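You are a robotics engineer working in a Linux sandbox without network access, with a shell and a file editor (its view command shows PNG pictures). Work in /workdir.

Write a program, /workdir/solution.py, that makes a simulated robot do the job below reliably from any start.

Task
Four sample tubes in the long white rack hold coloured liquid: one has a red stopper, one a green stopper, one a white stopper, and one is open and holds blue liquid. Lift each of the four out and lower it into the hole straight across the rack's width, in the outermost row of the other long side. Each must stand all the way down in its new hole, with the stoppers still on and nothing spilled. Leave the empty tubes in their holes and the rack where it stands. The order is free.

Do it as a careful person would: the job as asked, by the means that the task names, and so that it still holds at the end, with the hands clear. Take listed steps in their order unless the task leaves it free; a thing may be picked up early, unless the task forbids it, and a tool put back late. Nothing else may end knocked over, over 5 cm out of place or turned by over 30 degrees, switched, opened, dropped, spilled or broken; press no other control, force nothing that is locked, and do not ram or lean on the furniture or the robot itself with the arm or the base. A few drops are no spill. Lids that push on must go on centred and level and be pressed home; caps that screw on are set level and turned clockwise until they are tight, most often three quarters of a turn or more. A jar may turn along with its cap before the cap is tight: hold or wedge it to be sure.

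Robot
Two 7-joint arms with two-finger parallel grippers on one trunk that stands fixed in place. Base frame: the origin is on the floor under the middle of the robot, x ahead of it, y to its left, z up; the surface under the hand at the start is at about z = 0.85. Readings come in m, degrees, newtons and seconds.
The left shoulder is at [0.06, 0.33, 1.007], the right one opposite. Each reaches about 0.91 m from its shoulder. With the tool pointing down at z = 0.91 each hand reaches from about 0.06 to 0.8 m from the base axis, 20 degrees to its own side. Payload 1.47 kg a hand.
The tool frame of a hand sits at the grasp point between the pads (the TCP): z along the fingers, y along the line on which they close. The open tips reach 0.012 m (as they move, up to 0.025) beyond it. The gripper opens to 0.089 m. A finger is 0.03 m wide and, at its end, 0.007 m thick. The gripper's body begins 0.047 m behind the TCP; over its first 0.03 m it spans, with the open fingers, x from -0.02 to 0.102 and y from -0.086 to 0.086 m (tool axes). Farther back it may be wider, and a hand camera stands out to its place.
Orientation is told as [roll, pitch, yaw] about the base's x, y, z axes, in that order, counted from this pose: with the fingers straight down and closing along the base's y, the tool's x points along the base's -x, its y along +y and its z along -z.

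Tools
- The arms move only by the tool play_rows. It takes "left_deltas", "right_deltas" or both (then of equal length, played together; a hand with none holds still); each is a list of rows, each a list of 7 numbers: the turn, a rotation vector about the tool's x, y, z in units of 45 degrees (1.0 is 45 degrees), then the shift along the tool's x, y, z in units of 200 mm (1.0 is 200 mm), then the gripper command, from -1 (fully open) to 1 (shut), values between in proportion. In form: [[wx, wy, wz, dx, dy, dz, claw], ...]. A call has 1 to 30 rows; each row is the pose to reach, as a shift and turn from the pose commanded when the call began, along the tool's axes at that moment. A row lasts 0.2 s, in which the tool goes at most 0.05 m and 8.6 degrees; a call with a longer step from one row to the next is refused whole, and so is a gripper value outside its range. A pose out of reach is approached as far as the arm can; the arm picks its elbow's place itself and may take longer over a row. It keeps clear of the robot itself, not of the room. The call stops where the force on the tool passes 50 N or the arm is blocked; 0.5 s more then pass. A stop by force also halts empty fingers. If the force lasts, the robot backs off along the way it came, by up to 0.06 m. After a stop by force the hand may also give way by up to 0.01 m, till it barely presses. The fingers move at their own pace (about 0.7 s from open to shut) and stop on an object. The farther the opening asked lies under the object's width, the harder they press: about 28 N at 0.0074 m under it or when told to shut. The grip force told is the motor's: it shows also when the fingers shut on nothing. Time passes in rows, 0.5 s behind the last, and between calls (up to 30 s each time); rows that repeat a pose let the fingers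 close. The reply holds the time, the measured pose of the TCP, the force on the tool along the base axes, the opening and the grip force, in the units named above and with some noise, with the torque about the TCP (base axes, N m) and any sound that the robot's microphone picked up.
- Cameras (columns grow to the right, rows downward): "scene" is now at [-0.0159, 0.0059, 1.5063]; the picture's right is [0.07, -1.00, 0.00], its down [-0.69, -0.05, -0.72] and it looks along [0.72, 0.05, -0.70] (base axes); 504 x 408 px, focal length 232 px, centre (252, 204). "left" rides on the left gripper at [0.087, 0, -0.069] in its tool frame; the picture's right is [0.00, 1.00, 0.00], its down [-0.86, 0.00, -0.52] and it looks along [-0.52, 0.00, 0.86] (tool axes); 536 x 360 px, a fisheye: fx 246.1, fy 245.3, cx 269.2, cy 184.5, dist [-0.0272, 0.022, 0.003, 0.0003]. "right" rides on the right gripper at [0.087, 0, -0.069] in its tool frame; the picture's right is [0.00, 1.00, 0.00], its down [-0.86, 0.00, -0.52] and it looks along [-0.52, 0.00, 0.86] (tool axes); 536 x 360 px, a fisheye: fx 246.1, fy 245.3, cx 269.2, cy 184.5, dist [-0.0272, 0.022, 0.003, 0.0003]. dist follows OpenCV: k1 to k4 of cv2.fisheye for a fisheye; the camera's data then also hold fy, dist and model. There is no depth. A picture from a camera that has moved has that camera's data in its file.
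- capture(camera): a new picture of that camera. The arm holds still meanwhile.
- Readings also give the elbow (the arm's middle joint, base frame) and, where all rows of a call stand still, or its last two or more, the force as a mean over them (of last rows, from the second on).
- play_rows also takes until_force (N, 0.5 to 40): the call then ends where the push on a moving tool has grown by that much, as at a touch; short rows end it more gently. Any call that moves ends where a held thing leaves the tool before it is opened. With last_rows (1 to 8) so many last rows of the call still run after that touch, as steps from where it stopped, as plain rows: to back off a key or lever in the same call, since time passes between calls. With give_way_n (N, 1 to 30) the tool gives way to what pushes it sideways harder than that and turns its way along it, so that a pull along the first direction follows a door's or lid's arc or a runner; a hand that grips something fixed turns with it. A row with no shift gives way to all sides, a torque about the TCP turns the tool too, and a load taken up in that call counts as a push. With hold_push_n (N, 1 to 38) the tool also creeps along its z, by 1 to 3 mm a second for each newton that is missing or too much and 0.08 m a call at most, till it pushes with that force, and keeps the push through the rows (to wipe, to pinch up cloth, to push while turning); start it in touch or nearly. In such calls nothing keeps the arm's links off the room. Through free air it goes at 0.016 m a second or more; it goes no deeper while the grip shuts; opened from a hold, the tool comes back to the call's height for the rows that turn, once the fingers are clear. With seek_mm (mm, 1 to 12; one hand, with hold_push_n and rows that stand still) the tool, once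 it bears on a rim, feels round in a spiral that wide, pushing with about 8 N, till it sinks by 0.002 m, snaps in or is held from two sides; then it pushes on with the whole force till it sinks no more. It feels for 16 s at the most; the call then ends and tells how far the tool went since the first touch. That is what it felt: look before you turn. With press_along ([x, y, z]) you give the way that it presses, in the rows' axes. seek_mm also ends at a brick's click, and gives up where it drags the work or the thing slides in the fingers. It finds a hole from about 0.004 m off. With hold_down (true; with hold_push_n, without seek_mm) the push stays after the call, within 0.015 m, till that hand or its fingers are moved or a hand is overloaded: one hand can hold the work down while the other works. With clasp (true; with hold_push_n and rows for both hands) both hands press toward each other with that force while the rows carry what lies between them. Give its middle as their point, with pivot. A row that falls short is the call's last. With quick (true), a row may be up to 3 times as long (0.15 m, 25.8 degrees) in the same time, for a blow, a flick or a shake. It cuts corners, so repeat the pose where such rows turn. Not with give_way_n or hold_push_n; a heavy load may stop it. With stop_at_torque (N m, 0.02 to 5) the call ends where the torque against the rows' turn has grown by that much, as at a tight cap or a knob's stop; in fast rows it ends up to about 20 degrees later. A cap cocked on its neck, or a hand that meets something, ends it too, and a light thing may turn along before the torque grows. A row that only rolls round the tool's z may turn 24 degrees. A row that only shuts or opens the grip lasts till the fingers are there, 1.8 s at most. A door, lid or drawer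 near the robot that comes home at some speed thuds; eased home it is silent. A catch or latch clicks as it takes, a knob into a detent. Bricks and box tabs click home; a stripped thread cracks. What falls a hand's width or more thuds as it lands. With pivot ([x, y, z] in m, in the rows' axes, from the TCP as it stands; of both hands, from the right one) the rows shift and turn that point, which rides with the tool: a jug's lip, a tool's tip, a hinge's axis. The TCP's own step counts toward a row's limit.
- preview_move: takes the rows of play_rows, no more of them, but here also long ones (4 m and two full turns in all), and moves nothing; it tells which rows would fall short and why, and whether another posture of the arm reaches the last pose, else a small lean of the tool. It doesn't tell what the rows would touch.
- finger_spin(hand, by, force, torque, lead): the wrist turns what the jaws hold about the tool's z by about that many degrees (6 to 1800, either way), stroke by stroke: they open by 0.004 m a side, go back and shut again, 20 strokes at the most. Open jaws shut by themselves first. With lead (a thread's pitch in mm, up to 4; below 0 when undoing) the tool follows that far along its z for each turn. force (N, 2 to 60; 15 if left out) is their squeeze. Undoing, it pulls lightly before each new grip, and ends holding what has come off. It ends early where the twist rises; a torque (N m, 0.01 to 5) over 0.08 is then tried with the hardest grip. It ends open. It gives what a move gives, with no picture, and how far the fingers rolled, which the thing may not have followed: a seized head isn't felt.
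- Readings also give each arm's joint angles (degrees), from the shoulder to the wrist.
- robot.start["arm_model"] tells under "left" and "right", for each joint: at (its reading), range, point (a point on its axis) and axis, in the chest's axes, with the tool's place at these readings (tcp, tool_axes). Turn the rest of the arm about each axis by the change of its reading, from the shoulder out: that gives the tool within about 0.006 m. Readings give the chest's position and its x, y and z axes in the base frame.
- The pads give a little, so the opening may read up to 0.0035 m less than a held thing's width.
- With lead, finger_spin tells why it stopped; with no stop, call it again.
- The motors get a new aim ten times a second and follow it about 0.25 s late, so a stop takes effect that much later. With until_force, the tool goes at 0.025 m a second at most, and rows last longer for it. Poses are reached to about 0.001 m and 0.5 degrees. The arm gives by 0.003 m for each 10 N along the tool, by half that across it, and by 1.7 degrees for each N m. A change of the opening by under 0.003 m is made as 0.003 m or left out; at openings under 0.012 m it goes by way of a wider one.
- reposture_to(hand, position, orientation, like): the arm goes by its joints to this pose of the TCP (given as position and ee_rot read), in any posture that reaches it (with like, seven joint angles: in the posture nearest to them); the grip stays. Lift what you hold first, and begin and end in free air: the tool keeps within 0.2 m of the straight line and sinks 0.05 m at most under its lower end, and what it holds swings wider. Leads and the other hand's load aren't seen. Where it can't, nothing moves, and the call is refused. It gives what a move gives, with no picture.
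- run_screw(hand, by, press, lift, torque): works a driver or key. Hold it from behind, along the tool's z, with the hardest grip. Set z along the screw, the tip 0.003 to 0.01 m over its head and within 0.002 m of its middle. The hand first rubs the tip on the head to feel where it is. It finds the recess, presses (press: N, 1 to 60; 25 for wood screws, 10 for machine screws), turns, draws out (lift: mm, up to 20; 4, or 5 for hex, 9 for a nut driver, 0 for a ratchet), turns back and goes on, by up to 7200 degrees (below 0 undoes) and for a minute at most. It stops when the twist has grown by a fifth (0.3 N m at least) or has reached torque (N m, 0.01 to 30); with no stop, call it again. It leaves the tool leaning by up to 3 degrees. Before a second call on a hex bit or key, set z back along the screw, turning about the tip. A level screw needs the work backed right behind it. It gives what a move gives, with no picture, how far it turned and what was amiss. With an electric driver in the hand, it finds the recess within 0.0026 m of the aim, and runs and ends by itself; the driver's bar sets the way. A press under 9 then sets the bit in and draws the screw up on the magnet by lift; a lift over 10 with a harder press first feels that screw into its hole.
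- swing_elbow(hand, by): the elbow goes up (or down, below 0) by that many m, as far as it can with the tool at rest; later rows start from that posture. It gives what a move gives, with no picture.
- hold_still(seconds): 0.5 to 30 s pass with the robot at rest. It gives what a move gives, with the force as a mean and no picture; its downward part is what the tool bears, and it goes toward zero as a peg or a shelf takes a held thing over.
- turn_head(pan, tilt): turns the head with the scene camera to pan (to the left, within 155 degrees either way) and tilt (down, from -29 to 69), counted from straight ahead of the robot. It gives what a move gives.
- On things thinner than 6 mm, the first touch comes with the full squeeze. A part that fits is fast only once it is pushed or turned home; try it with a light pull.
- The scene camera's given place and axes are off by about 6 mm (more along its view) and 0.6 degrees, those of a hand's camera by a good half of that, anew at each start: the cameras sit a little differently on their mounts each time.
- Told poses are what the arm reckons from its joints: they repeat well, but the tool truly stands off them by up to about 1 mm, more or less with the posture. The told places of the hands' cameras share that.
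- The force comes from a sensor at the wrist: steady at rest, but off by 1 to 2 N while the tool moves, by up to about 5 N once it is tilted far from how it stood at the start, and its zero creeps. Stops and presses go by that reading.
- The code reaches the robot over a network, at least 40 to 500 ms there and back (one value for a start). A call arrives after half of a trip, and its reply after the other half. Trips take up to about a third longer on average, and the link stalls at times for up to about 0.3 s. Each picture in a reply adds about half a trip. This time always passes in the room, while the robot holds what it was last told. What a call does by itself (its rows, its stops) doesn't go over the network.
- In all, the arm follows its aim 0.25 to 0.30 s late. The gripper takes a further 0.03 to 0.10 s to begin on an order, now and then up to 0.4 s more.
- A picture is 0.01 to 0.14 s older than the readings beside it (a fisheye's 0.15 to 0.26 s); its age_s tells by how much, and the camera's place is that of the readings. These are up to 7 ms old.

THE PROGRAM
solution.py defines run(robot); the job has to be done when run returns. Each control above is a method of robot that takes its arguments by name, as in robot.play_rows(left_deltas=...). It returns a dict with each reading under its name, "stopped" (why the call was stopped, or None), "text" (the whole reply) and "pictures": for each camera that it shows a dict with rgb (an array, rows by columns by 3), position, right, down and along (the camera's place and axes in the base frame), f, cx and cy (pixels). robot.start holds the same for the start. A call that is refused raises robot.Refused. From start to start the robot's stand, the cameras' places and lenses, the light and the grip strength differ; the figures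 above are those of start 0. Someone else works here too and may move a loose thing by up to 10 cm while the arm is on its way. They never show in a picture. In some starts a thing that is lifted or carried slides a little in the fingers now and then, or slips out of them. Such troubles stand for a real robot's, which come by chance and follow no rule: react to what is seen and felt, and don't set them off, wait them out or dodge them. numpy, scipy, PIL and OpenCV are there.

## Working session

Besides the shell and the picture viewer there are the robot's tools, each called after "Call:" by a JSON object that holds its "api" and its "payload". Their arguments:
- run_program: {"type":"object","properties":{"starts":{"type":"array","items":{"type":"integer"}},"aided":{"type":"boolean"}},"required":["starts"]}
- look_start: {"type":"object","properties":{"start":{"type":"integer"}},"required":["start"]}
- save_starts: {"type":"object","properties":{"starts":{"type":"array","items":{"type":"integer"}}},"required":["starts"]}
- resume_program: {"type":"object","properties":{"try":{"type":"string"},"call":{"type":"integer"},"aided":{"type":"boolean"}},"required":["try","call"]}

Start 0 reads:
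t: 0.0
left_position: [0.4163, 0.2024, 1.1346]
left_ee_rot: [0.0, 0.0, 0.0]
left_force: [0.0, 0.0, 0.0]
left_ft_torque: [0.0, 0.0, 0.0]
left_width: 0.0887
left_grasp_force: 0.1
left_joint angles: [86.7, -31.4, -47.0, 106.3, -22.5, 95.7, -138.2]
left_elbow: [0.0913, 0.4539, 1.276]
right_position: [0.3532, -0.1693, 1.1171]
right_ee_rot: [0.0, -0.1, 0.1]
right_force: [0.0, 0.0, 0.0]
right_ft_torque: [0.0, 0.0, 0.0]
right_width: 0.0887
right_grasp_force: 0.0
right_joint angles: [68.3, -31.7, -27.6, 117.3, -14.1, 91.3, -136.1]
right_elbow: [0.0402, -0.4451, 1.281]
chest position: [0.0002, -0.0001, 1.0071]
chest axes: [[1.0, -0.0002, 0.0], [0.0002, 1.0, 0.0], [0.0, 0.0, 1.0]]
head pan, tilt: [3.9, 44.0]
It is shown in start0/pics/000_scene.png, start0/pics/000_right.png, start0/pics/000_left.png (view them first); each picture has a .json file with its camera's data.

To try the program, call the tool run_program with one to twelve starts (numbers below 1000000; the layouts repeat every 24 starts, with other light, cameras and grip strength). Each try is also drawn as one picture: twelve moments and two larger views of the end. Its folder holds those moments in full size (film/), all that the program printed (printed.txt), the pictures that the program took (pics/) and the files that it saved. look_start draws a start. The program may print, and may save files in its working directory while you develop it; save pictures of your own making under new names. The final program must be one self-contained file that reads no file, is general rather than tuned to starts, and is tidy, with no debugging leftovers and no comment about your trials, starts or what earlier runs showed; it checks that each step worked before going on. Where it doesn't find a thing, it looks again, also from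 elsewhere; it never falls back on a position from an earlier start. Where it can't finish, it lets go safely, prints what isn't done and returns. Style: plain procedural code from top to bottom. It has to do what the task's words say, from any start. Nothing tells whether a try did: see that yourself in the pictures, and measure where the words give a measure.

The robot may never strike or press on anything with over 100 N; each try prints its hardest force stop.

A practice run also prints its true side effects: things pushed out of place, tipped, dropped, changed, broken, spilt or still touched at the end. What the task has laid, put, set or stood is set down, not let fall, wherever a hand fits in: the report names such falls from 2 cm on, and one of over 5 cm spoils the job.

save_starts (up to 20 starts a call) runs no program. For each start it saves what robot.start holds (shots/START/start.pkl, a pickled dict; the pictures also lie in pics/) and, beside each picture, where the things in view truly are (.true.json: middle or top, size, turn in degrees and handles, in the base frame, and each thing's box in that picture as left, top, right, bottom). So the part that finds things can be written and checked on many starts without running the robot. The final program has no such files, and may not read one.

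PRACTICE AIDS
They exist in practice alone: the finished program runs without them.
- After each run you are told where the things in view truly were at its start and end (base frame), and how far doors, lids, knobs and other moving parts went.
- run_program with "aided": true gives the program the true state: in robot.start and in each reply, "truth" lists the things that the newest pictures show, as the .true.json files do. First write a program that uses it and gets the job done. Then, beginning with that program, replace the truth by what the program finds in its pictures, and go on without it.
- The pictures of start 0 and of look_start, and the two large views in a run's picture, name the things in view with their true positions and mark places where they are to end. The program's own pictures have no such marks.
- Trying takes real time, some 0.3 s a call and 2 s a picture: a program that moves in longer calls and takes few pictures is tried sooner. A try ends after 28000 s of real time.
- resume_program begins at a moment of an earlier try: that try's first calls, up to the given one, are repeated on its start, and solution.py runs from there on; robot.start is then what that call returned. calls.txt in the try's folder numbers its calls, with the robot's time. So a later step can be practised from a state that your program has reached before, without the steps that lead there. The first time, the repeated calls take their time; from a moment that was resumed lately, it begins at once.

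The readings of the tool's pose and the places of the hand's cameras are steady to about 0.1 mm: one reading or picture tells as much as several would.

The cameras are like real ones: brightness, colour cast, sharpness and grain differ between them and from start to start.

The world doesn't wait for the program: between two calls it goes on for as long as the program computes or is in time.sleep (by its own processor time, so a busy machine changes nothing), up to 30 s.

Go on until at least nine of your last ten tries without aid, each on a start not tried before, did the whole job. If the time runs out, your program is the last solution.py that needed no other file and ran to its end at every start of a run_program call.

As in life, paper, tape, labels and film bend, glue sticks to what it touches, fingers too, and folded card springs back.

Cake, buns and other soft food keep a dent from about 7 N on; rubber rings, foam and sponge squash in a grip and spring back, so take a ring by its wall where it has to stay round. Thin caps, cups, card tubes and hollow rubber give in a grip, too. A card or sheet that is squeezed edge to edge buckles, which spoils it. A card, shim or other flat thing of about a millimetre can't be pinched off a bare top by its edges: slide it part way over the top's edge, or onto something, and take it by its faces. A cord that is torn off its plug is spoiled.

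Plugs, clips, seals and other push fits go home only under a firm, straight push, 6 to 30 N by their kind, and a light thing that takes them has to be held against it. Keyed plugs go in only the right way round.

```bash
cd /workdir; ls -laR . | head -50; cat start0/pics/*.json; nproc; free -g; python3 -V
```

```text
.:
total 16
drwxr-xr-x  4 agent agent 4096 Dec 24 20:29 .
drwxr-xr-x 22 root  root  4096 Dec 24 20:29 ..
drwxr-xr-x  2 agent agent 4096 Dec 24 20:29 pics
drwxr-xr-x  3 agent agent 4096 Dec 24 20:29 start0

./pics:
total 8
drwxr-xr-x 2 agent agent 4096 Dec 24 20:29 .
drwxr-xr-x 4 agent agent 4096 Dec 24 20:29 ..

./start0:
total 12
drwxr-xr-x 3 agent agent 4096 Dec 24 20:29 .
drwxr-xr-x 4 agent agent 4096 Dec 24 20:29 ..
drwxr-xr-x 2 agent agent 4096 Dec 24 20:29 pics

./start0/pics:
total 868
drwxr-xr-x 2 agent agent   4096 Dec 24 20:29 .
drwxr-xr-x 3 agent agent   4096 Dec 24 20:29 ..
-rw-r--r-- 1 agent agent    267 Jan  1  1970 000_left.json
-rw-r--r-- 1 agent agent 283098 Jan  1  1970 000_left.png
-rw-r--r-- 1 agent agent    269 Jan  1  1970 000_right.json
-rw-r--r-- 1 agent agent 298426 Jan  1  1970 000_right.png
-rw-r--r-- 1 agent agent    199 Jan  1  1970 000_scene.json
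-rw-r--r-- 1 agent agent 279041 Jan  1  1970 000_scene.png
{"position": [0.33, 0.2032, 1.2032], "right": [-0.0008, 1.0, 0.0003], "down": [0.8559, 0.0006, 0.5172], "along": [0.5172, 0.0006, -0.8559], "f": 246.1, "cx": 269.2, "cy": 184.5, "fy": 245.3, "dist": [-0.0272, 0.022, 0.003, 0.0003], "model": "fisheye", "age_s": 0.213}{"position": [0.267, -0.1682, 1.1858], "right": [-0.0035, 1.0, 0.0006], "down": [0.8551, 0.0027, 0.5183], "along": [0.5183, 0.0023, -0.8551], "f": 246.1, "cx": 269.2, "cy": 184.5, "fy": 245.3, "dist": [-0.0272, 0.022, 0.003, 0.0003], "model": "fisheye", "age_s": 0.218}{"position": [-0.0159, 0.0059, 1.5063], "right": [0.0685, -0.9977, 0.0], "down": [-0.6936, -0.0476, -0.7188], "along": [0.7171, 0.0492, -0.6952], "f": 232.3, "cx": 252.0, "cy": 204.0, "age_s": 0.087}2
               total        used        free      shared  buff/cache   available
Mem:               3           0           3           0           0           3
Swap:              0           0           0
Python 3.13.15
```

View /workdir/start0/pics/000_scene.png

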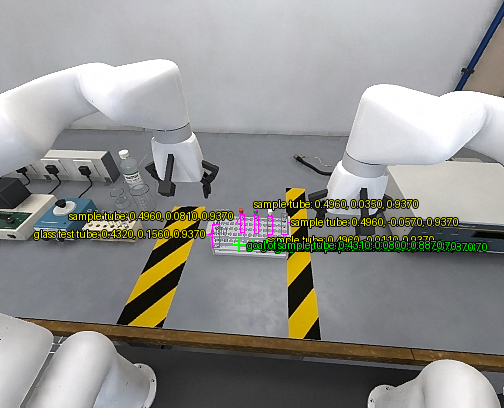

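View /workdir/start0/pics/000_right.png

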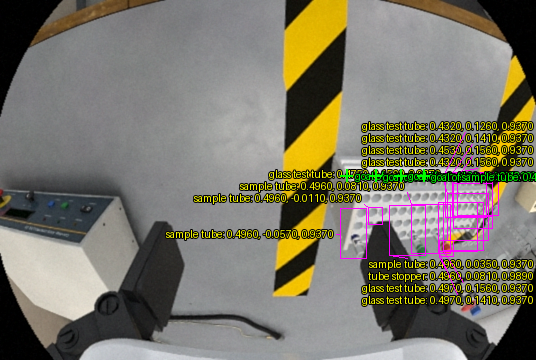

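View /workdir/start0/pics/000_left.png

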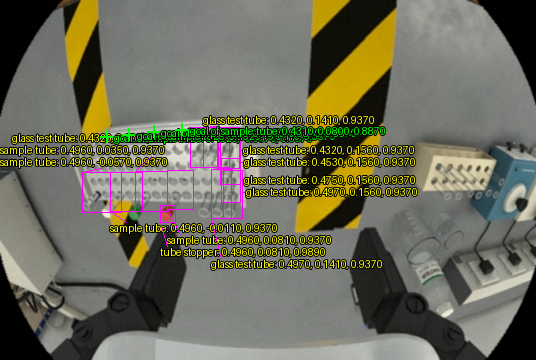

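Call:
{"api": "save_starts", "payload": {"starts": [0,1,2,3,4,5,6,7,8,9,10,11]}}

```text
shots/0: start.pkl, pics/000_scene.true.json, pics/000_right.true.json, pics/000_left.true.json
shots/1: start.pkl, pics/000_scene.true.json, pics/000_right.true.json, pics/000_left.true.json
shots/2: start.pkl, pics/000_scene.true.json, pics/000_right.true.json, pics/000_left.true.json
shots/3: start.pkl, pics/000_scene.true.json, pics/000_right.true.json, pics/000_left.true.json
shots/4: start.pkl, pics/000_scene.true.json, pics/000_right.true.json, pics/000_left.true.json
shots/5: start.pkl, pics/000_scene.true.json, pics/000_right.true.json, pics/000_left.true.json
shots/6: start.pkl, pics/000_scene.true.json, pics/000_right.true.json, pics/000_left.true.json
shots/7: start.pkl, pics/000_scene.true.json, pics/000_right.true.json, pics/000_left.true.json
shots/8: start.pkl, pics/000_scene.true.json, pics/000_right.true.json, pics/000_left.true.json
shots/9: start.pkl, pics/000_scene.true.json, pics/000_right.true.json, pics/000_left.true.json
shots/10: start.pkl, pics/000_scene.true.json, pics/000_right.true.json, pics/000_left.true.json
shots/11: start.pkl, pics/000_scene.true.json, pics/000_right.true.json, pics/000_left.true.json
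```

Call:
{"api": "look_start", "payload": {"start": 1}}

```text
t: 0.0
left_position: [0.3811, 0.0931, 1.2063]
left_ee_rot: [0.0, -0.1, 0.1]
left_force: [0.0, 0.0, 0.0]
left_ft_torque: [0.0, 0.0, 0.0]
left_width: 0.0888
left_grasp_force: 0.0
left_joint angles: [35.9, -9.3, 0.4, 87.0, 0.0, 102.2, -143.6]
left_elbow: [0.0641, 0.3269, 1.3049]
right_position: [0.3821, -0.261, 1.1175]
right_ee_rot: [0.0, 0.0, 0.0]
right_force: [0.0, 0.0, 0.0]
right_ft_torque: [0.0, 0.0, 0.0]
right_width: 0.0888
right_grasp_force: 0.0
right_joint angles: [72.4, -40.5, -38.4, 117.0, -23.9, 96.2, -141.4]
right_elbow: [0.0429, -0.4918, 1.2563]
chest position: [0.0001, 0.0001, 1.0073]
chest axes: [[1.0, -0.0002, 0.0], [0.0002, 1.0, 0.0], [0.0, 0.0, 1.0]]
head pan, tilt: [-20.9, 40.1]
pictures: runs/002_start1/pics/000_scene.png, runs/002_start1/pics/000_right.png, runs/002_start1/pics/000_left.png
```

```bash
cd /workdir; ls -R shots/0 runs; cat shots/0/pics/000_left.true.json; echo; python3 -c "
import pickle
d=pickle.load(open('shots/0/start.pkl','rb'))
for k,v in d.items():
    if k=='pictures':
        for c,p in v.items(): print(c,{kk:(vv if kk!='rgb' else vv.shape) for kk,vv in p.items()})
    else: print(k,repr(v))
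"
```

```text
runs:
002_start1

runs/002_start1:
pics

runs/002_start1/pics:
000_left.json
000_left.png
000_right.json
000_right.png
000_scene.json
000_scene.png

shots/0:
pics
start.pkl

shots/0/pics:
000_left.json
000_left.png
000_left.true.json
000_right.json
000_right.png
000_right.true.json
000_scene.json
000_scene.png
000_scene.true.json
{"time_s": 0.0, "things": [{"name": "sample tube", "centre": [0.496, -0.057, 0.937], "size": [0.012, 0.012, 0.1], "yaw": -90.0, "tilt": 1, "foot_top_z": [0.887, 0.988], "box": [82, 172, 121, 212]}, {"name": "white rack front row hole 15", "top": [0.432, -0.057, 0.887], "size": [0.014, 0.014], "yaw": -90.0}, {"name": "sample tube", "centre": [0.496, -0.011, 0.937], "size": [0.012, 0.012, 0.1], "yaw": -90.0, "tilt": 1, "foot_top_z": [0.887, 0.988], "box": [110, 172, 142, 211]}, {"name": "white rack front row hole 12", "top": [0.432, -0.011, 0.887], "size": [0.014, 0.014], "yaw": -90.0}, {"name": "sample tube", "centre": [0.496, 0.035, 0.937], "size": [0.012, 0.012, 0.1], "yaw": -90.0, "tilt": 1, "foot_top_z": [0.887, 0.988], "box": [135, 171, 167, 211]}, {"name": "white rack front row hole 9", "top": [0.431, 0.034, 0.887], "size": [0.014, 0.014], "yaw": -90.0}, {"name": "sample tube", "centre": [0.496, 0.081, 0.937], "size": [0.012, 0.012, 0.1], "yaw": -90.0, "tilt": 1, "foot_top_z": [0.887, 0.988], "box": [167, 170, 193, 209]}, {"name": "white rack front row hole 6", "top": [0.431, 0.08, 0.887], "size": [0.014, 0.014], "yaw": -90.0}, {"name": "tube stopper", "centre": [0.496, 0.081, 0.989], "size": [0.014, 0.014, 0.019], "yaw": -90.0, "tilt": 1, "foot_top_z": [0.98, 0.999], "box": [160, 205, 175, 222]}, {"name": "glass test tube", "centre": [0.432, 0.156, 0.937], "size": [0.012, 0.012, 0.1], "yaw": -90.0, "tilt": 1, "foot_top_z": [0.887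, 0.988], "box": [217, 127, 239, 168]}, {"name": "glass test tube", "centre": [0.453, 0.156, 0.937], "size": [0.012, 0.012, 0.1], "yaw": -90.0, "tilt": 1, "foot_top_z": [0.887, 0.988], "box": [220, 141, 240, 184]}, {"name": "glass test tube", "centre": [0.432, 0.141, 0.937], "size": [0.012, 0.012, 0.1], "yaw": -90.0, "tilt": 1, "foot_top_z": [0.887, 0.988], "box": [203, 127, 229, 167]}, {"name": "glass test tube", "centre": [0.475, 0.156, 0.937], "size": [0.012, 0.012, 0.1], "yaw": -90.0, "tilt": 1, "foot_top_z": [0.887, 0.988], "box": [221, 158, 240, 202]}, {"name": "glass test tube", "centre": [0.432, 0.126, 0.937], "size": [0.012, 0.012, 0.1], "yaw": -90.0, "tilt": 1, "foot_top_z": [0.887, 0.988], "box": [190, 127, 218, 167]}, {"name": "glass test tube", "centre": [0.497, 0.156, 0.937], "size": [0.012, 0.012, 0.1], "yaw": -90.0, "tilt": 1, "foot_top_z": [0.887, 0.988], "box": [223, 170, 242, 218]}, {"name": "glass test tube", "centre": [0.497, 0.141, 0.937], "size": [0.012, 0.012, 0.1], "yaw": -90.0, "tilt": 1, "foot_top_z": [0.887, 0.988], "box": [211, 169, 231, 218]}]}
stopped None
text 't: 0.0\nleft_position: [0.4163, 0.2024, 1.1346]\nleft_ee_rot: [0.0, 0.0, 0.0]\nleft_force: [0.0, 0.0, 0.0]\nleft_ft_torque: [0.0, 0.0, 0.0]\nleft_width: 0.0887\nleft_grasp_force: 0.1\nleft_joint angles: [86.7, -31.4, -47.0, 106.3, -22.5, 95.7, -138.2]\nleft_elbow: [0.0913, 0.4539, 1.276]\nright_position: [0.3532, -0.1693, 1.1171]\nright_ee_rot: [0.0, -0.1, 0.1]\nright_force: [0.0, 0.0, 0.0]\nright_ft_torque: [0.0, 0.0, 0.0]\nright_width: 0.0887\nright_grasp_force: 0.0\nright_joint angles: [68.3, -31.7, -27.6, 117.3, -14.1, 91.3, -136.1]\nright_elbow: [0.0402, -0.4451, 1.281]\nchest position: [0.0002, -0.0001, 1.0071]\nchest axes: [[1.0, -0.0002, 0.0], [0.0002, 1.0, 0.0], [0.0, 0.0,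 1.0]]\nhead pan, tilt: [3.9, 44.0]'
t 0.0
left_position [0.4163, 0.2024, 1.1346]
left_ee_rot [0.0, 0.0, 0.0]
left_force [0.0, 0.0, 0.0]
left_ft_torque [0.0, 0.0, 0.0]
left_width 0.0887
left_grasp_force 0.1
left_joint angles [86.7, -31.4, -47.0, 106.3, -22.5, 95.7, -138.2]
left_elbow [0.0913, 0.4539, 1.276]
right_position [0.3532, -0.1693, 1.1171]
right_ee_rot [0.0, -0.1, 0.1]
right_force [0.0, 0.0, 0.0]
right_ft_torque [0.0, 0.0, 0.0]
right_width 0.0887
right_grasp_force 0.0
right_joint angles [68.3, -31.7, -27.6, 117.3, -14.1, 91.3, -136.1]
right_elbow [0.0402, -0.4451, 1.281]
chest position [0.0002, -0.0001, 1.0071]
chest axes [[1.0, -0.0002, 0.0], [0.0002, 1.0, 0.0], [0.0, 0.0, 1.0]]
head pan, tilt [3.9, 44.0]
scene {'position': array([-0.0159,  0.0059,  1.5063]), 'right': array([ 0.0685, -0.9977,  0.    ]), 'down': array([-0.6936, -0.0476, -0.7188]), 'along': array([ 0.7171,  0.0492, -0.6952]), 'f': 232.3, 'cx': 252.0, 'cy': 204.0, 'age_s': 0.087, 'rgb': (408, 504, 3)}
right {'position': array([ 0.267 , -0.1682,  1.1858]), 'right': array([-3.5e-03,  1.0e+00,  6.0e-04]), 'down': array([0.8551, 0.0027, 0.5183]), 'along': array([ 0.5183,  0.0023, -0.8551]), 'f': 246.1, 'cx': 269.2, 'cy': 184.5, 'fy': 245.3, 'dist': array([-0.0272,  0.022 ,  0.003 ,  0.0003]), 'model': 'fisheye', 'age_s': 0.218, 'rgb': (360, 536, 3)}
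left {'position': array([0.33  , 0.2032, 1.2032]), 'right': array([-8.e-04,  1.e+00,  3.e-04]), 'down': array([8.559e-01, 6.000e-04, 5.172e-01]), 'along': array([ 5.172e-01,  6.000e-04, -8.559e-01]), 'f': 246.1, 'cx': 269.2, 'cy': 184.5, 'fy': 245.3, 'dist': array([-0.0272,  0.022 ,  0.003 ,  0.0003]), 'model': 'fisheye', 'age_s': 0.213, 'rgb': (360, 536, 3)}
arm_model {'left': {'at': [86.72, -31.36, -47.03, 106.34, -22.5, 95.73, -138.19], 'range': [[-175.0, 175.0], [-116.0, 118.0], [-175.0, 175.0], [-3.0, 181.0], [-175.0, 175.0], [-95.0, 178.0], [-175.0, 175.0]], 'point': [[0.06, 0.33, 0.0], [0.06, 0.33, 0.0], [0.0513, 0.4822, 0.2502], [0.0914, 0.4539, 0.2688], [0.3597, 0.2535, 0.3743], [0.3597, 0.2535, 0.3743], [0.4164, 0.2027, 0.2773]], 'axis': [[0.0, 0.0, -1.0], [0.9984, 0.0571, 0.0], [0.0297, -0.5195, -0.854], [0.6448, 0.6628, -0.3808], [-0.7413, 0.6637, -0.1], [0.667, 0.745, -0.0001], [-0.0001, 0.0001, 1.0]], 'slides': [False, False, False, False, False, False, False], 'tcp': [0.4164, 0.2027, 0.1275], 'tool_axes': [[-1.0, 0.0005, -0.0001], [0.0005, 1.0, -0.0001], [0.0001, -0.0001, -1.0]]}, 'right': {'at': [68.32, -31.73, -27.58, 117.35, -14.14, 91.28, -136.11], 'range': [[-175.0, 175.0], [-116.0, 118.0], [-175.0, 175.0], [-3.0, 181.0], [-175.0, 175.0], [-95.0, 178.0], [-175.0, 175.0]], 'point': [[0.06, -0.33, 0.0], [0.06, -0.33, 0.0], [0.0031, -0.4732, 0.2492], [0.0403, -0.4454, 0.2737], [0.2983, -0.2222, 0.3568], [0.2983, -0.2222, 0.3568], [0.3531, -0.1693, 0.2599]], 'axis': [[0.0, 0.0, 1.0], [-0.9293, 0.3694, 0.0], [-0.1943, -0.4887, 0.8505], [-0.6783, 0.6933, 0.2435], [0.7187, 0.6949, 0.0233], [-0.6951, 0.7189, -0.0008], [0.0013, 0.0002, -1.0]], 'slides': [False, False, False, False, False, False, False], 'tcp': [0.3533, -0.1693, 0.1101], 'tool_axes': [[-1.0, -0.0024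, -0.0013], [-0.0024, 1.0, 0.0002], [0.0013, 0.0002, -1.0]]}}
```

Call:
{"api": "save_starts", "payload": {"starts": [12,13,14,15,16,17,18,19,20,21,22,23]}}

```text
shots/12: start.pkl, pics/000_scene.true.json, pics/000_right.true.json, pics/000_left.true.json
shots/13: start.pkl, pics/000_scene.true.json, pics/000_right.true.json, pics/000_left.true.json
shots/14: start.pkl, pics/000_scene.true.json, pics/000_right.true.json, pics/000_left.true.json
shots/15: start.pkl, pics/000_scene.true.json, pics/000_right.true.json, pics/000_left.true.json
shots/16: start.pkl, pics/000_scene.true.json, pics/000_right.true.json, pics/000_left.true.json
shots/17: start.pkl, pics/000_scene.true.json, pics/000_right.true.json, pics/000_left.true.json
shots/18: start.pkl, pics/000_scene.true.json, pics/000_right.true.json, pics/000_left.true.json
shots/19: start.pkl, pics/000_scene.true.json, pics/000_right.true.json, pics/000_left.true.json
shots/20: start.pkl, pics/000_scene.true.json, pics/000_right.true.json, pics/000_left.true.json
shots/21: start.pkl, pics/000_scene.true.json, pics/000_right.true.json, pics/000_left.true.json
shots/22: start.pkl, pics/000_scene.true.json, pics/000_right.true.json, pics/000_left.true.json
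shots/23: start.pkl, pics/000_scene.true.json, pics/000_right.true.json, pics/000_left.true.json
```

```bash
cd /workdir; mkdir -p dev view; cat > dev/summ.py <<'E'
import json,pickle,glob,numpy as np
for s in range(24):
    d=pickle.load(open(f'shots/{s}/start.pkl','rb'))
    th={}
    for c in ('scene','left','right'):
        for t in json.load(open(f'shots/{s}/pics/000_{c}.true.json'))['things']:
            p=tuple(t.get('centre',t.get('top')))
            th[(t['name'],p)]=t
    print('==',s,d['left_position'],d['right_position'],d['head pan, tilt'],d['chest position'])
    for (n,p),t in th.items():
        if 'glass test' in n: continue
        print('   ',n,p,t['size'],t['yaw'],t.get('tilt'),t.get('foot_top_z'))
    print('    glass',[p[:2] for (n,p) in th if 'glass test' in n])
E
python3 dev/summ.py | head -150
```

```text
== 0 [0.4163, 0.2024, 1.1346] [0.3532, -0.1693, 1.1171] [3.9, 44.0] [0.0002, -0.0001, 1.0071]
    sample tube (0.496, -0.057, 0.937) [0.012, 0.012, 0.1] -90.0 1 [0.887, 0.988]
    white rack front row hole 15 (0.432, -0.057, 0.887) [0.014, 0.014] -90.0 None None
    sample tube (0.496, -0.011, 0.937) [0.012, 0.012, 0.1] -90.0 1 [0.887, 0.988]
    white rack front row hole 12 (0.432, -0.011, 0.887) [0.014, 0.014] -90.0 None None
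    sample tube (0.496, 0.035, 0.937) [0.012, 0.012, 0.1] -90.0 1 [0.887, 0.988]
    white rack front row hole 9 (0.431, 0.034, 0.887) [0.014, 0.014] -90.0 None None
    sample tube (0.496, 0.081, 0.937) [0.012, 0.012, 0.1] -90.0 1 [0.887, 0.988]
    white rack front row hole 6 (0.431, 0.08, 0.887) [0.014, 0.014] -90.0 None None
    tube stopper (0.496, 0.081, 0.989) [0.014, 0.014, 0.019] -90.0 1 [0.98, 0.999]
    glass [(0.432, 0.156), (0.453, 0.156), (0.432, 0.141), (0.475, 0.156), (0.432, 0.126), (0.497, 0.156), (0.497, 0.141)]
== 1 [0.3811, 0.0931, 1.2063] [0.3821, -0.261, 1.1175] [-20.9, 40.1] [0.0001, 0.0001, 1.0073]
    sample tube (0.496, -0.157, 0.937) [0.012, 0.012, 0.1] -90.0 1 [0.887, 0.988]
    white rack front row hole 15 (0.432, -0.157, 0.887) [0.014, 0.014] -90.0 None None
    sample tube (0.496, -0.111, 0.937) [0.012, 0.012, 0.1] -90.0 1 [0.887, 0.988]
    white rack front row hole 12 (0.432, -0.111, 0.887) [0.014, 0.014] -90.0 None None
    sample tube (0.496, -0.065, 0.937) [0.012, 0.012, 0.1] -90.0 1 [0.887, 0.988]
    white rack front row hole 9 (0.431, -0.066, 0.887) [0.014, 0.014] -90.0 None None
    sample tube (0.496, -0.019, 0.937) [0.012, 0.012, 0.1] -90.0 1 [0.887, 0.988]
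    white rack front row hole 6 (0.431, -0.02, 0.887) [0.014, 0.014] -90.0 None None
    tube stopper (0.496, -0.11, 0.989) [0.014, 0.014, 0.019] -90.0 1 [0.98, 0.999]
    tube stopper (0.496, -0.064, 0.989) [0.014, 0.014, 0.019] -90.0 1 [0.98, 0.999]
    tube stopper (0.496, -0.019, 0.989) [0.014, 0.014, 0.019] -90.0 1 [0.98, 0.999]
    glass [(0.432, 0.056), (0.432, 0.041), (0.453, 0.056), (0.432, 0.026), (0.475, 0.056)]
== 2 [0.3766, 0.1081, 1.1448] [0.3618, -0.1509, 1.1795] [2.6, 46.6] [0.0002, -0.0, 1.0067]
    sample tube (0.496, -0.107, 0.937) [0.012, 0.012, 0.1] -90.0 1 [0.887, 0.988]
    white rack front row hole 15 (0.432, -0.107, 0.887) [0.014, 0.014] -90.0 None None
    sample tube (0.496, -0.061, 0.937) [0.012, 0.012, 0.1] -90.0 1 [0.887, 0.988]
    white rack front row hole 12 (0.432, -0.061, 0.887) [0.014, 0.014] -90.0 None None
    sample tube (0.496, -0.015, 0.937) [0.012, 0.012, 0.1] -90.0 1 [0.887, 0.988]
    white rack front row hole 9 (0.431, -0.016, 0.887) [0.014, 0.014] -90.0 None None
    sample tube (0.496, 0.031, 0.937) [0.012, 0.012, 0.1] -90.0 1 [0.887, 0.988]
    white rack front row hole 6 (0.431, 0.03, 0.887) [0.014, 0.014] -90.0 None None
    tube stopper (0.496, 0.031, 0.989) [0.014, 0.014, 0.019] -90.0 1 [0.98, 0.999]
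    tube stopper (0.496, -0.014, 0.989) [0.014, 0.014, 0.019] -90.0 1 [0.98, 0.999]
    glass [(0.432, 0.106), (0.432, 0.091), (0.432, 0.076), (0.453, 0.106), (0.475, 0.106), (0.497, 0.106)]
== 3 [0.3505, 0.175, 1.174] [0.3482, -0.1789, 1.1278] [10.7, 41.8] [-0.0001, 0.0002, 1.007]
    sample tube (0.496, -0.057, 0.937) [0.012, 0.012, 0.1] -90.0 1 [0.887, 0.988]
    white rack front row hole 15 (0.432, -0.057, 0.887) [0.014, 0.014] -90.0 None None
    sample tube (0.496, -0.011, 0.937) [0.012, 0.012, 0.1] -90.0 1 [0.887, 0.988]
    white rack front row hole 12 (0.432, -0.011, 0.887) [0.014, 0.014] -90.0 None None
    sample tube (0.496, 0.035, 0.937) [0.012, 0.012, 0.1] -90.0 1 [0.887, 0.988]
    white rack front row hole 9 (0.431, 0.034, 0.887) [0.014, 0.014] -90.0 None None
    sample tube (0.496, 0.081, 0.937) [0.012, 0.012, 0.1] -90.0 1 [0.887, 0.988]
    white rack front row hole 6 (0.431, 0.08, 0.887) [0.014, 0.014] -90.0 None None
    tube stopper (0.496, 0.081, 0.989) [0.014, 0.014, 0.019] -90.0 1 [0.98, 0.999]
    tube stopper (0.496, -0.01, 0.989) [0.014, 0.014, 0.019] -90.0 1 [0.98, 0.999]
    tube stopper (0.496, 0.036, 0.989) [0.014, 0.014, 0.019] -90.0 1 [0.98, 0.999]
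    glass [(0.432, 0.156), (0.432, 0.141), (0.432, 0.126), (0.453, 0.156), (0.475, 0.156)]
== 4 [0.3752, 0.1123, 1.1981] [0.3285, -0.213, 1.1734] [1.7, 46.7] [-0.0001, 0.0001, 1.007]
    sample tube (0.496, -0.157, 0.937) [0.012, 0.012, 0.1] -90.0 1 [0.887, 0.988]
    white rack front row hole 15 (0.432, -0.157, 0.887) [0.014, 0.014] -90.0 None None
    sample tube (0.496, -0.111, 0.937) [0.012, 0.012, 0.1] -90.0 1 [0.887, 0.988]
    white rack front row hole 12 (0.432, -0.111, 0.887) [0.014, 0.014] -90.0 None None
    sample tube (0.496, -0.065, 0.937) [0.012, 0.012, 0.1] -90.0 1 [0.887, 0.988]
    white rack front row hole 9 (0.431, -0.066, 0.887) [0.014, 0.014] -90.0 None None
    sample tube (0.496, -0.019, 0.937) [0.012, 0.012, 0.1] -90.0 1 [0.887, 0.988]
    white rack front row hole 6 (0.431, -0.02, 0.887) [0.014, 0.014] -90.0 None None
    tube stopper (0.496, -0.11, 0.989) [0.014, 0.014, 0.019] -90.0 1 [0.98, 0.999]
    tube stopper (0.496, -0.019, 0.989) [0.014, 0.014, 0.019] -90.0 1 [0.98, 0.999]
    tube stopper (0.496, -0.064, 0.989) [0.014, 0.014, 0.019] -90.0 1 [0.98, 0.999]
    glass [(0.432, 0.056), (0.432, 0.041), (0.453, 0.056), (0.432, 0.026), (0.475, 0.056)]
== 5 [0.3591, 0.1565, 1.11] [0.3362, -0.2007, 1.1947] [-9.1, 40.1] [-0.0, 0.0002, 1.007]
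    sample tube (0.496, -0.107, 0.937) [0.012, 0.012, 0.1] -90.0 1 [0.887, 0.988]
    white rack front row hole 15 (0.432, -0.107, 0.887) [0.014, 0.014] -90.0 None None
    sample tube (0.496, -0.061, 0.937) [0.012, 0.012, 0.1] -90.0 1 [0.887, 0.988]
    white rack front row hole 12 (0.432, -0.061, 0.887) [0.014, 0.014] -90.0 None None
    sample tube (0.496, -0.015, 0.937) [0.012, 0.012, 0.1] -90.0 1 [0.887, 0.988]
    white rack front row hole 9 (0.431, -0.016, 0.887) [0.014, 0.014] -90.0 None None
    sample tube (0.496, 0.031, 0.937) [0.012, 0.012, 0.1] -90.0 1 [0.887, 0.988]
    white rack front row hole 6 (0.431, 0.03, 0.887) [0.014, 0.014] -90.0 None None
    tube stopper (0.496, 0.031, 0.989) [0.014, 0.014, 0.019] -90.0 1 [0.98, 0.999]
    glass [(0.432, 0.106), (0.432, 0.091), (0.453, 0.106), (0.432, 0.076), (0.475, 0.106), (0.497, 0.106), (0.497, 0.091)]
== 6 [0.3428, 0.189, 1.1797] [0.3598, -0.1522, 1.1581] [-16.3, 53.1] [0.0001, -0.0, 1.007]
    sample tube (0.496, -0.057, 0.937) [0.012, 0.012, 0.1] -90.0 1 [0.887, 0.988]
    white rack front row hole 15 (0.432, -0.057, 0.887) [0.014, 0.014] -90.0 None None
    sample tube (0.496, -0.011, 0.937) [0.012, 0.012, 0.1] -90.0 1 [0.887, 0.988]
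    white rack front row hole 12 (0.432, -0.011, 0.887) [0.014, 0.014] -90.0 None None
    sample tube (0.496, 0.035, 0.937) [0.012, 0.012, 0.1] -90.0 1 [0.887, 0.988]
    white rack front row hole 9 (0.431, 0.034, 0.887) [0.014, 0.014] -90.0 None None
    sample tube (0.496, 0.081, 0.937) [0.012, 0.012, 0.1] -90.0 1 [0.887, 0.988]
    white rack front row hole 6 (0.431, 0.08, 0.887) [0.014, 0.014] -90.0 None None
    tube stopper (0.496, -0.01, 0.989) [0.014, 0.014, 0.019] -90.0 1 [0.98, 0.999]
    tube stopper (0.496, 0.081, 0.989) [0.014, 0.014, 0.019] -90.0 1 [0.98, 0.999]
    tube stopper (0.496, 0.036, 0.989) [0.014, 0.014, 0.019] -90.0 1 [0.98, 0.999]
    glass [(0.432, 0.156), (0.432, 0.141), (0.432, 0.126), (0.453, 0.156), (0.475, 0.156)]
== 7 [0.3184, 0.0362, 1.1729] [0.3767, -0.2693, 1.0995] [-25.9, 44.5] [0.0, -0.0001, 1.0069]
    sample tube (0.496, -0.157, 0.937) [0.012, 0.012, 0.1] -90.0 1 [0.887, 0.988]
    white rack front row hole 15 (0.432, -0.157, 0.887) [0.014, 0.014] -90.0 None None
    sample tube (0.496, -0.111, 0.937) [0.012, 0.012, 0.1] -90.0 1 [0.887, 0.988]
    white rack front row hole 12 (0.432, -0.111, 0.887) [0.014, 0.014] -90.0 None None
    sample tube (0.496, -0.065, 0.937) [0.012, 0.012, 0.1] -90.0 1 [0.887, 0.988]
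    white rack front row hole 9 (0.431, -0.066, 0.887) [0.014, 0.014] -90.0 None None
    sample tube (0.496, -0.019, 0.937) [0.012, 0.012, 0.1] -90.0 1 [0.887, 0.988]
    white rack front row hole 6 (0.431, -0.02, 0.887) [0.014, 0.014] -90.0 None None
    tube stopper (0.496, -0.11, 0.989) [0.014, 0.014, 0.019] -90.0 1 [0.98, 0.999]
    tube stopper (0.496, -0.019, 0.989) [0.014, 0.014, 0.019] -90.0 1 [0.98, 0.999]
    tube stopper (0.496, -0.064, 0.989) [0.014, 0.014, 0.019] -90.0 1 [0.98, 0.999]
    glass [(0.432, 0.041), (0.432, 0.026), (0.432, 0.056), (0.453, 0.056), (0.475, 0.056)]
== 8 [0.3584, 0.1564, 1.1705] [0.3401, -0.1941, 1.1594] [-1.5, 41.3] [0.0001, 0.0001, 1.007]
    sample tube (0.496, -0.107, 0.937) [0.012, 0.012, 0.1] -90.0 1 [0.887, 0.988]
    white rack front row hole 15 (0.432, -0.107, 0.887) [0.014, 0.014] -90.0 None None
    sample tube (0.496, -0.061, 0.937) [0.012, 0.012, 0.1] -90.0 1 [0.887, 0.988]
    white rack front row hole 12 (0.432, -0.061, 0.887) [0.014, 0.014] -90.0 None None
    sample tube (0.496, -0.015, 0.937) [0.012, 0.012, 0.1] -90.0 1 [0.887, 0.988]
    white rack front row hole 9 (0.431, -0.016, 0.887) [0.014, 0.014] -90.0 None None
    sample tube (0.496, 0.031, 0.937) [0.012, 0.012, 0.1] -90.0 1 [0.887, 0.988]
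    white rack front row hole 6 (0.431, 0.03, 0.887) [0.014, 0.014] -90.0 None None
    tube stopper (0.496, 0.031, 0.989) [0.014, 0.014, 0.019] -90.0 1 [0.98, 0.999]
    tube stopper (0.496, -0.06, 0.989) [0.014, 0.014, 0.019] -90.0 1 [0.98, 0.999]
    glass [(0.432, 0.106), (0.432, 0.091), (0.453, 0.106), (0.432, 0.076), (0.475, 0.106), (0.497, 0.106)]
== 9 [0.3612, 0.1506, 1.1701] [0.3525, -0.1717, 1.1829] [1.4, 57.0] [0.0001, -0.0001, 1.0071]
    sample tube (0.496, -0.057, 0.937) [0.012, 0.012, 0.1] -90.0 1 [0.887, 0.988]
    white rack front row hole 15 (0.432, -0.057, 0.887) [0.014, 0.014] -90.0 None None
    sample tube (0.496, -0.011, 0.937) [0.012, 0.012, 0.1] -90.0 1 [0.887, 0.988]
    white rack front row hole 12 (0.432, -0.011, 0.887) [0.014, 0.014] -90.0 None None
    sample tube (0.496, 0.035, 0.937) [0.012, 0.012, 0.1] -90.0 1 [0.887, 0.988]
    white rack front row hole 9 (0.431, 0.034, 0.887) [0.014, 0.014] -90.0 None None
    sample tube (0.496, 0.081, 0.937) [0.012, 0.012, 0.1] -90.0 1 [0.887, 0.988]
    white rack front row hole 6 (0.431, 0.08, 0.887) [0.014, 0.014] -90.0 None None
    tube stopper (0.496, 0.081, 0.989) [0.014, 0.014, 0.019] -90.0 1 [0.98, 0.999]
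    tube stopper (0.496, 0.036, 0.989) [0.014, 0.014, 0.019] -90.0 1 [0.98, 0.999]
    glass [(0.432, 0.156), (0.432, 0.141), (0.432, 0.126), (0.453, 0.156), (0.475, 0.156), (0.497, 0.156)]
== 10 [0.4578, 0.067, 1.1452] [0.3199, -0.2257, 1.2061] [3.6, 38.7] [-0.0001, 0.0, 1.007]
    sample tube (0.496, -0.157, 0.937) [0.012, 0.012, 0.1] -90.0 1 [0.887, 0.988]
    white rack front row hole 15 (0.432, -0.157, 0.887) [0.014, 0.014] -90.0 None None
    sample tube (0.496, -0.11, 0.937) [0.012, 0.012, 0.1] -90.0 1 [0.887, 0.988]
    white rack front row hole 12 (0.432, -0.111, 0.887) [0.014, 0.014] -90.0 None None
    sample tube (0.496, -0.065, 0.937) [0.012, 0.012, 0.1] -90.0 1 [0.887, 0.988]
    white rack front row hole 9 (0.431, -0.066, 0.887) [0.014, 0.014] -90.0 None None
    sample tube (0.496, -0.019, 0.937) [0.012, 0.012, 0.1] -90.0 1 [0.887, 0.988]
    white rack front row hole 6 (0.431, -0.02, 0.887) [0.014, 0.014] -90.0 None None
    tube stopper (0.496, -0.019, 0.989) [0.014, 0.014, 0.019] -90.0 1 [0.98, 0.999]
    tube stopper (0.496, -0.064, 0.989) [0.014, 0.014, 0.019] -90.0 1 [0.98, 0.999]
    glass [(0.453, 0.056), (0.475, 0.056), (0.432, 0.056), (0.432, 0.041), (0.497, 0.057), (0.497, 0.041)]
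== 11 [0.3595, 0.1552, 1.1279] [0.3466, -0.1834, 1.1371] [-3.9, 41.2] [0.0, 0.0, 1.007]
    sample tube (0.496, -0.107, 0.937) [0.012, 0.012, 0.1] -90.0 1 [0.887, 0.988]
    white rack front row hole 15 (0.432, -0.107, 0.887) [0.014, 0.014] -90.0 None None
    sample tube (0.496, -0.061, 0.937) [0.012, 0.012, 0.1] -90.0 1 [0.887, 0.988]
    white rack front row hole 12 (0.432, -0.061, 0.887) [0.014, 0.014] -90.0 None None
    sample tube (0.496, -0.015, 0.937) [0.012, 0.012, 0.1] -90.0 1 [0.887, 0.988]
    white rack front row hole 9 (0.431, -0.016, 0.887) [0.014, 0.014] -90.0 None None
    sample tube (0.496, 0.031, 0.937) [0.012, 0.012, 0.1] -90.0 1 [0.887, 0.988]
    white rack front row hole 6 (0.431, 0.03, 0.887) [0.014, 0.014] -90.0 None None
    tube stopper (0.496, 0.031, 0.989) [0.014, 0.014, 0.019] -90.0 1 [0.98, 0.999]
    tube stopper (0.496, -0.06, 0.989) [0.014, 0.014, 0.019] -90.0 1 [0.98, 0.999]
    glass [(0.432, 0.106), (0.432, 0.091), (0.453, 0.106), (0.432, 0.076), (0.475, 0.106), (0.497, 0.106)]
== 12 [0.3675, 0.1349, 1.1391] [0.3598, -0.1539, 1.1143] [4.8, 41.1] [-0.0001, -0.0002, 1.007]
    sample tube (0.496, -0.057, 0.937) [0.012, 0.012, 0.1] -90.0 1 [0.887, 0.988]
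    white rack front row hole 15 (0.432, -0.057, 0.887) [0.014, 0.014] -90.0 None NoneTraceback (most recent call last):
  File "/workdir/dev/summ.py", line 12, in <module>
    print('   ',n,p,t['size'],t['yaw'],t.get('tilt'),t.get('foot_top_z'))
    ~~~~~^^^^^^^^^^^^^^^^^^^^^^^^^^^^^^^^^^^^^^^^^^^^^^^^^^^^^^^^^^^^^^^^
BrokenPipeError: [Errno 32] Broken pipe
```

```bash
cd /workdir; cat > dev/mont.py <<'E'
import cv2,numpy as np,sys
def mont(files,cols,out,scale=1):
    ims=[cv2.imread(f) for f in files]
    h=max(i.shape[0] for i in ims); w=max(i.shape[1] for i in ims)
    rows=(len(ims)+cols-1)//cols
    M=np.zeros((rows*h,cols*w,3),np.uint8)
    for k,i in enumerate(ims):
        M[k//cols*h:k//cols*h+i.shape[0],k%cols*w:k%cols*w+i.shape[1]]=i
    if scale!=1: M=cv2.resize(M,None,fx=scale,fy=scale,interpolation=cv2.INTER_CUBIC)
    cv2.imwrite(out,M)
if __name__=='__main__':
    mont(sys.argv[4:],int(sys.argv[1]),sys.argv[3],float(sys.argv[2]))
E
python3 dev/mont.py 4 1 view/scenes_a.png $(for s in $(seq 0 11); do echo shots/$s/pics/000_scene.png; done)
python3 dev/mont.py 1 3 view/left0.png shots/0/pics/000_left.png
```

```text
(no output)
```

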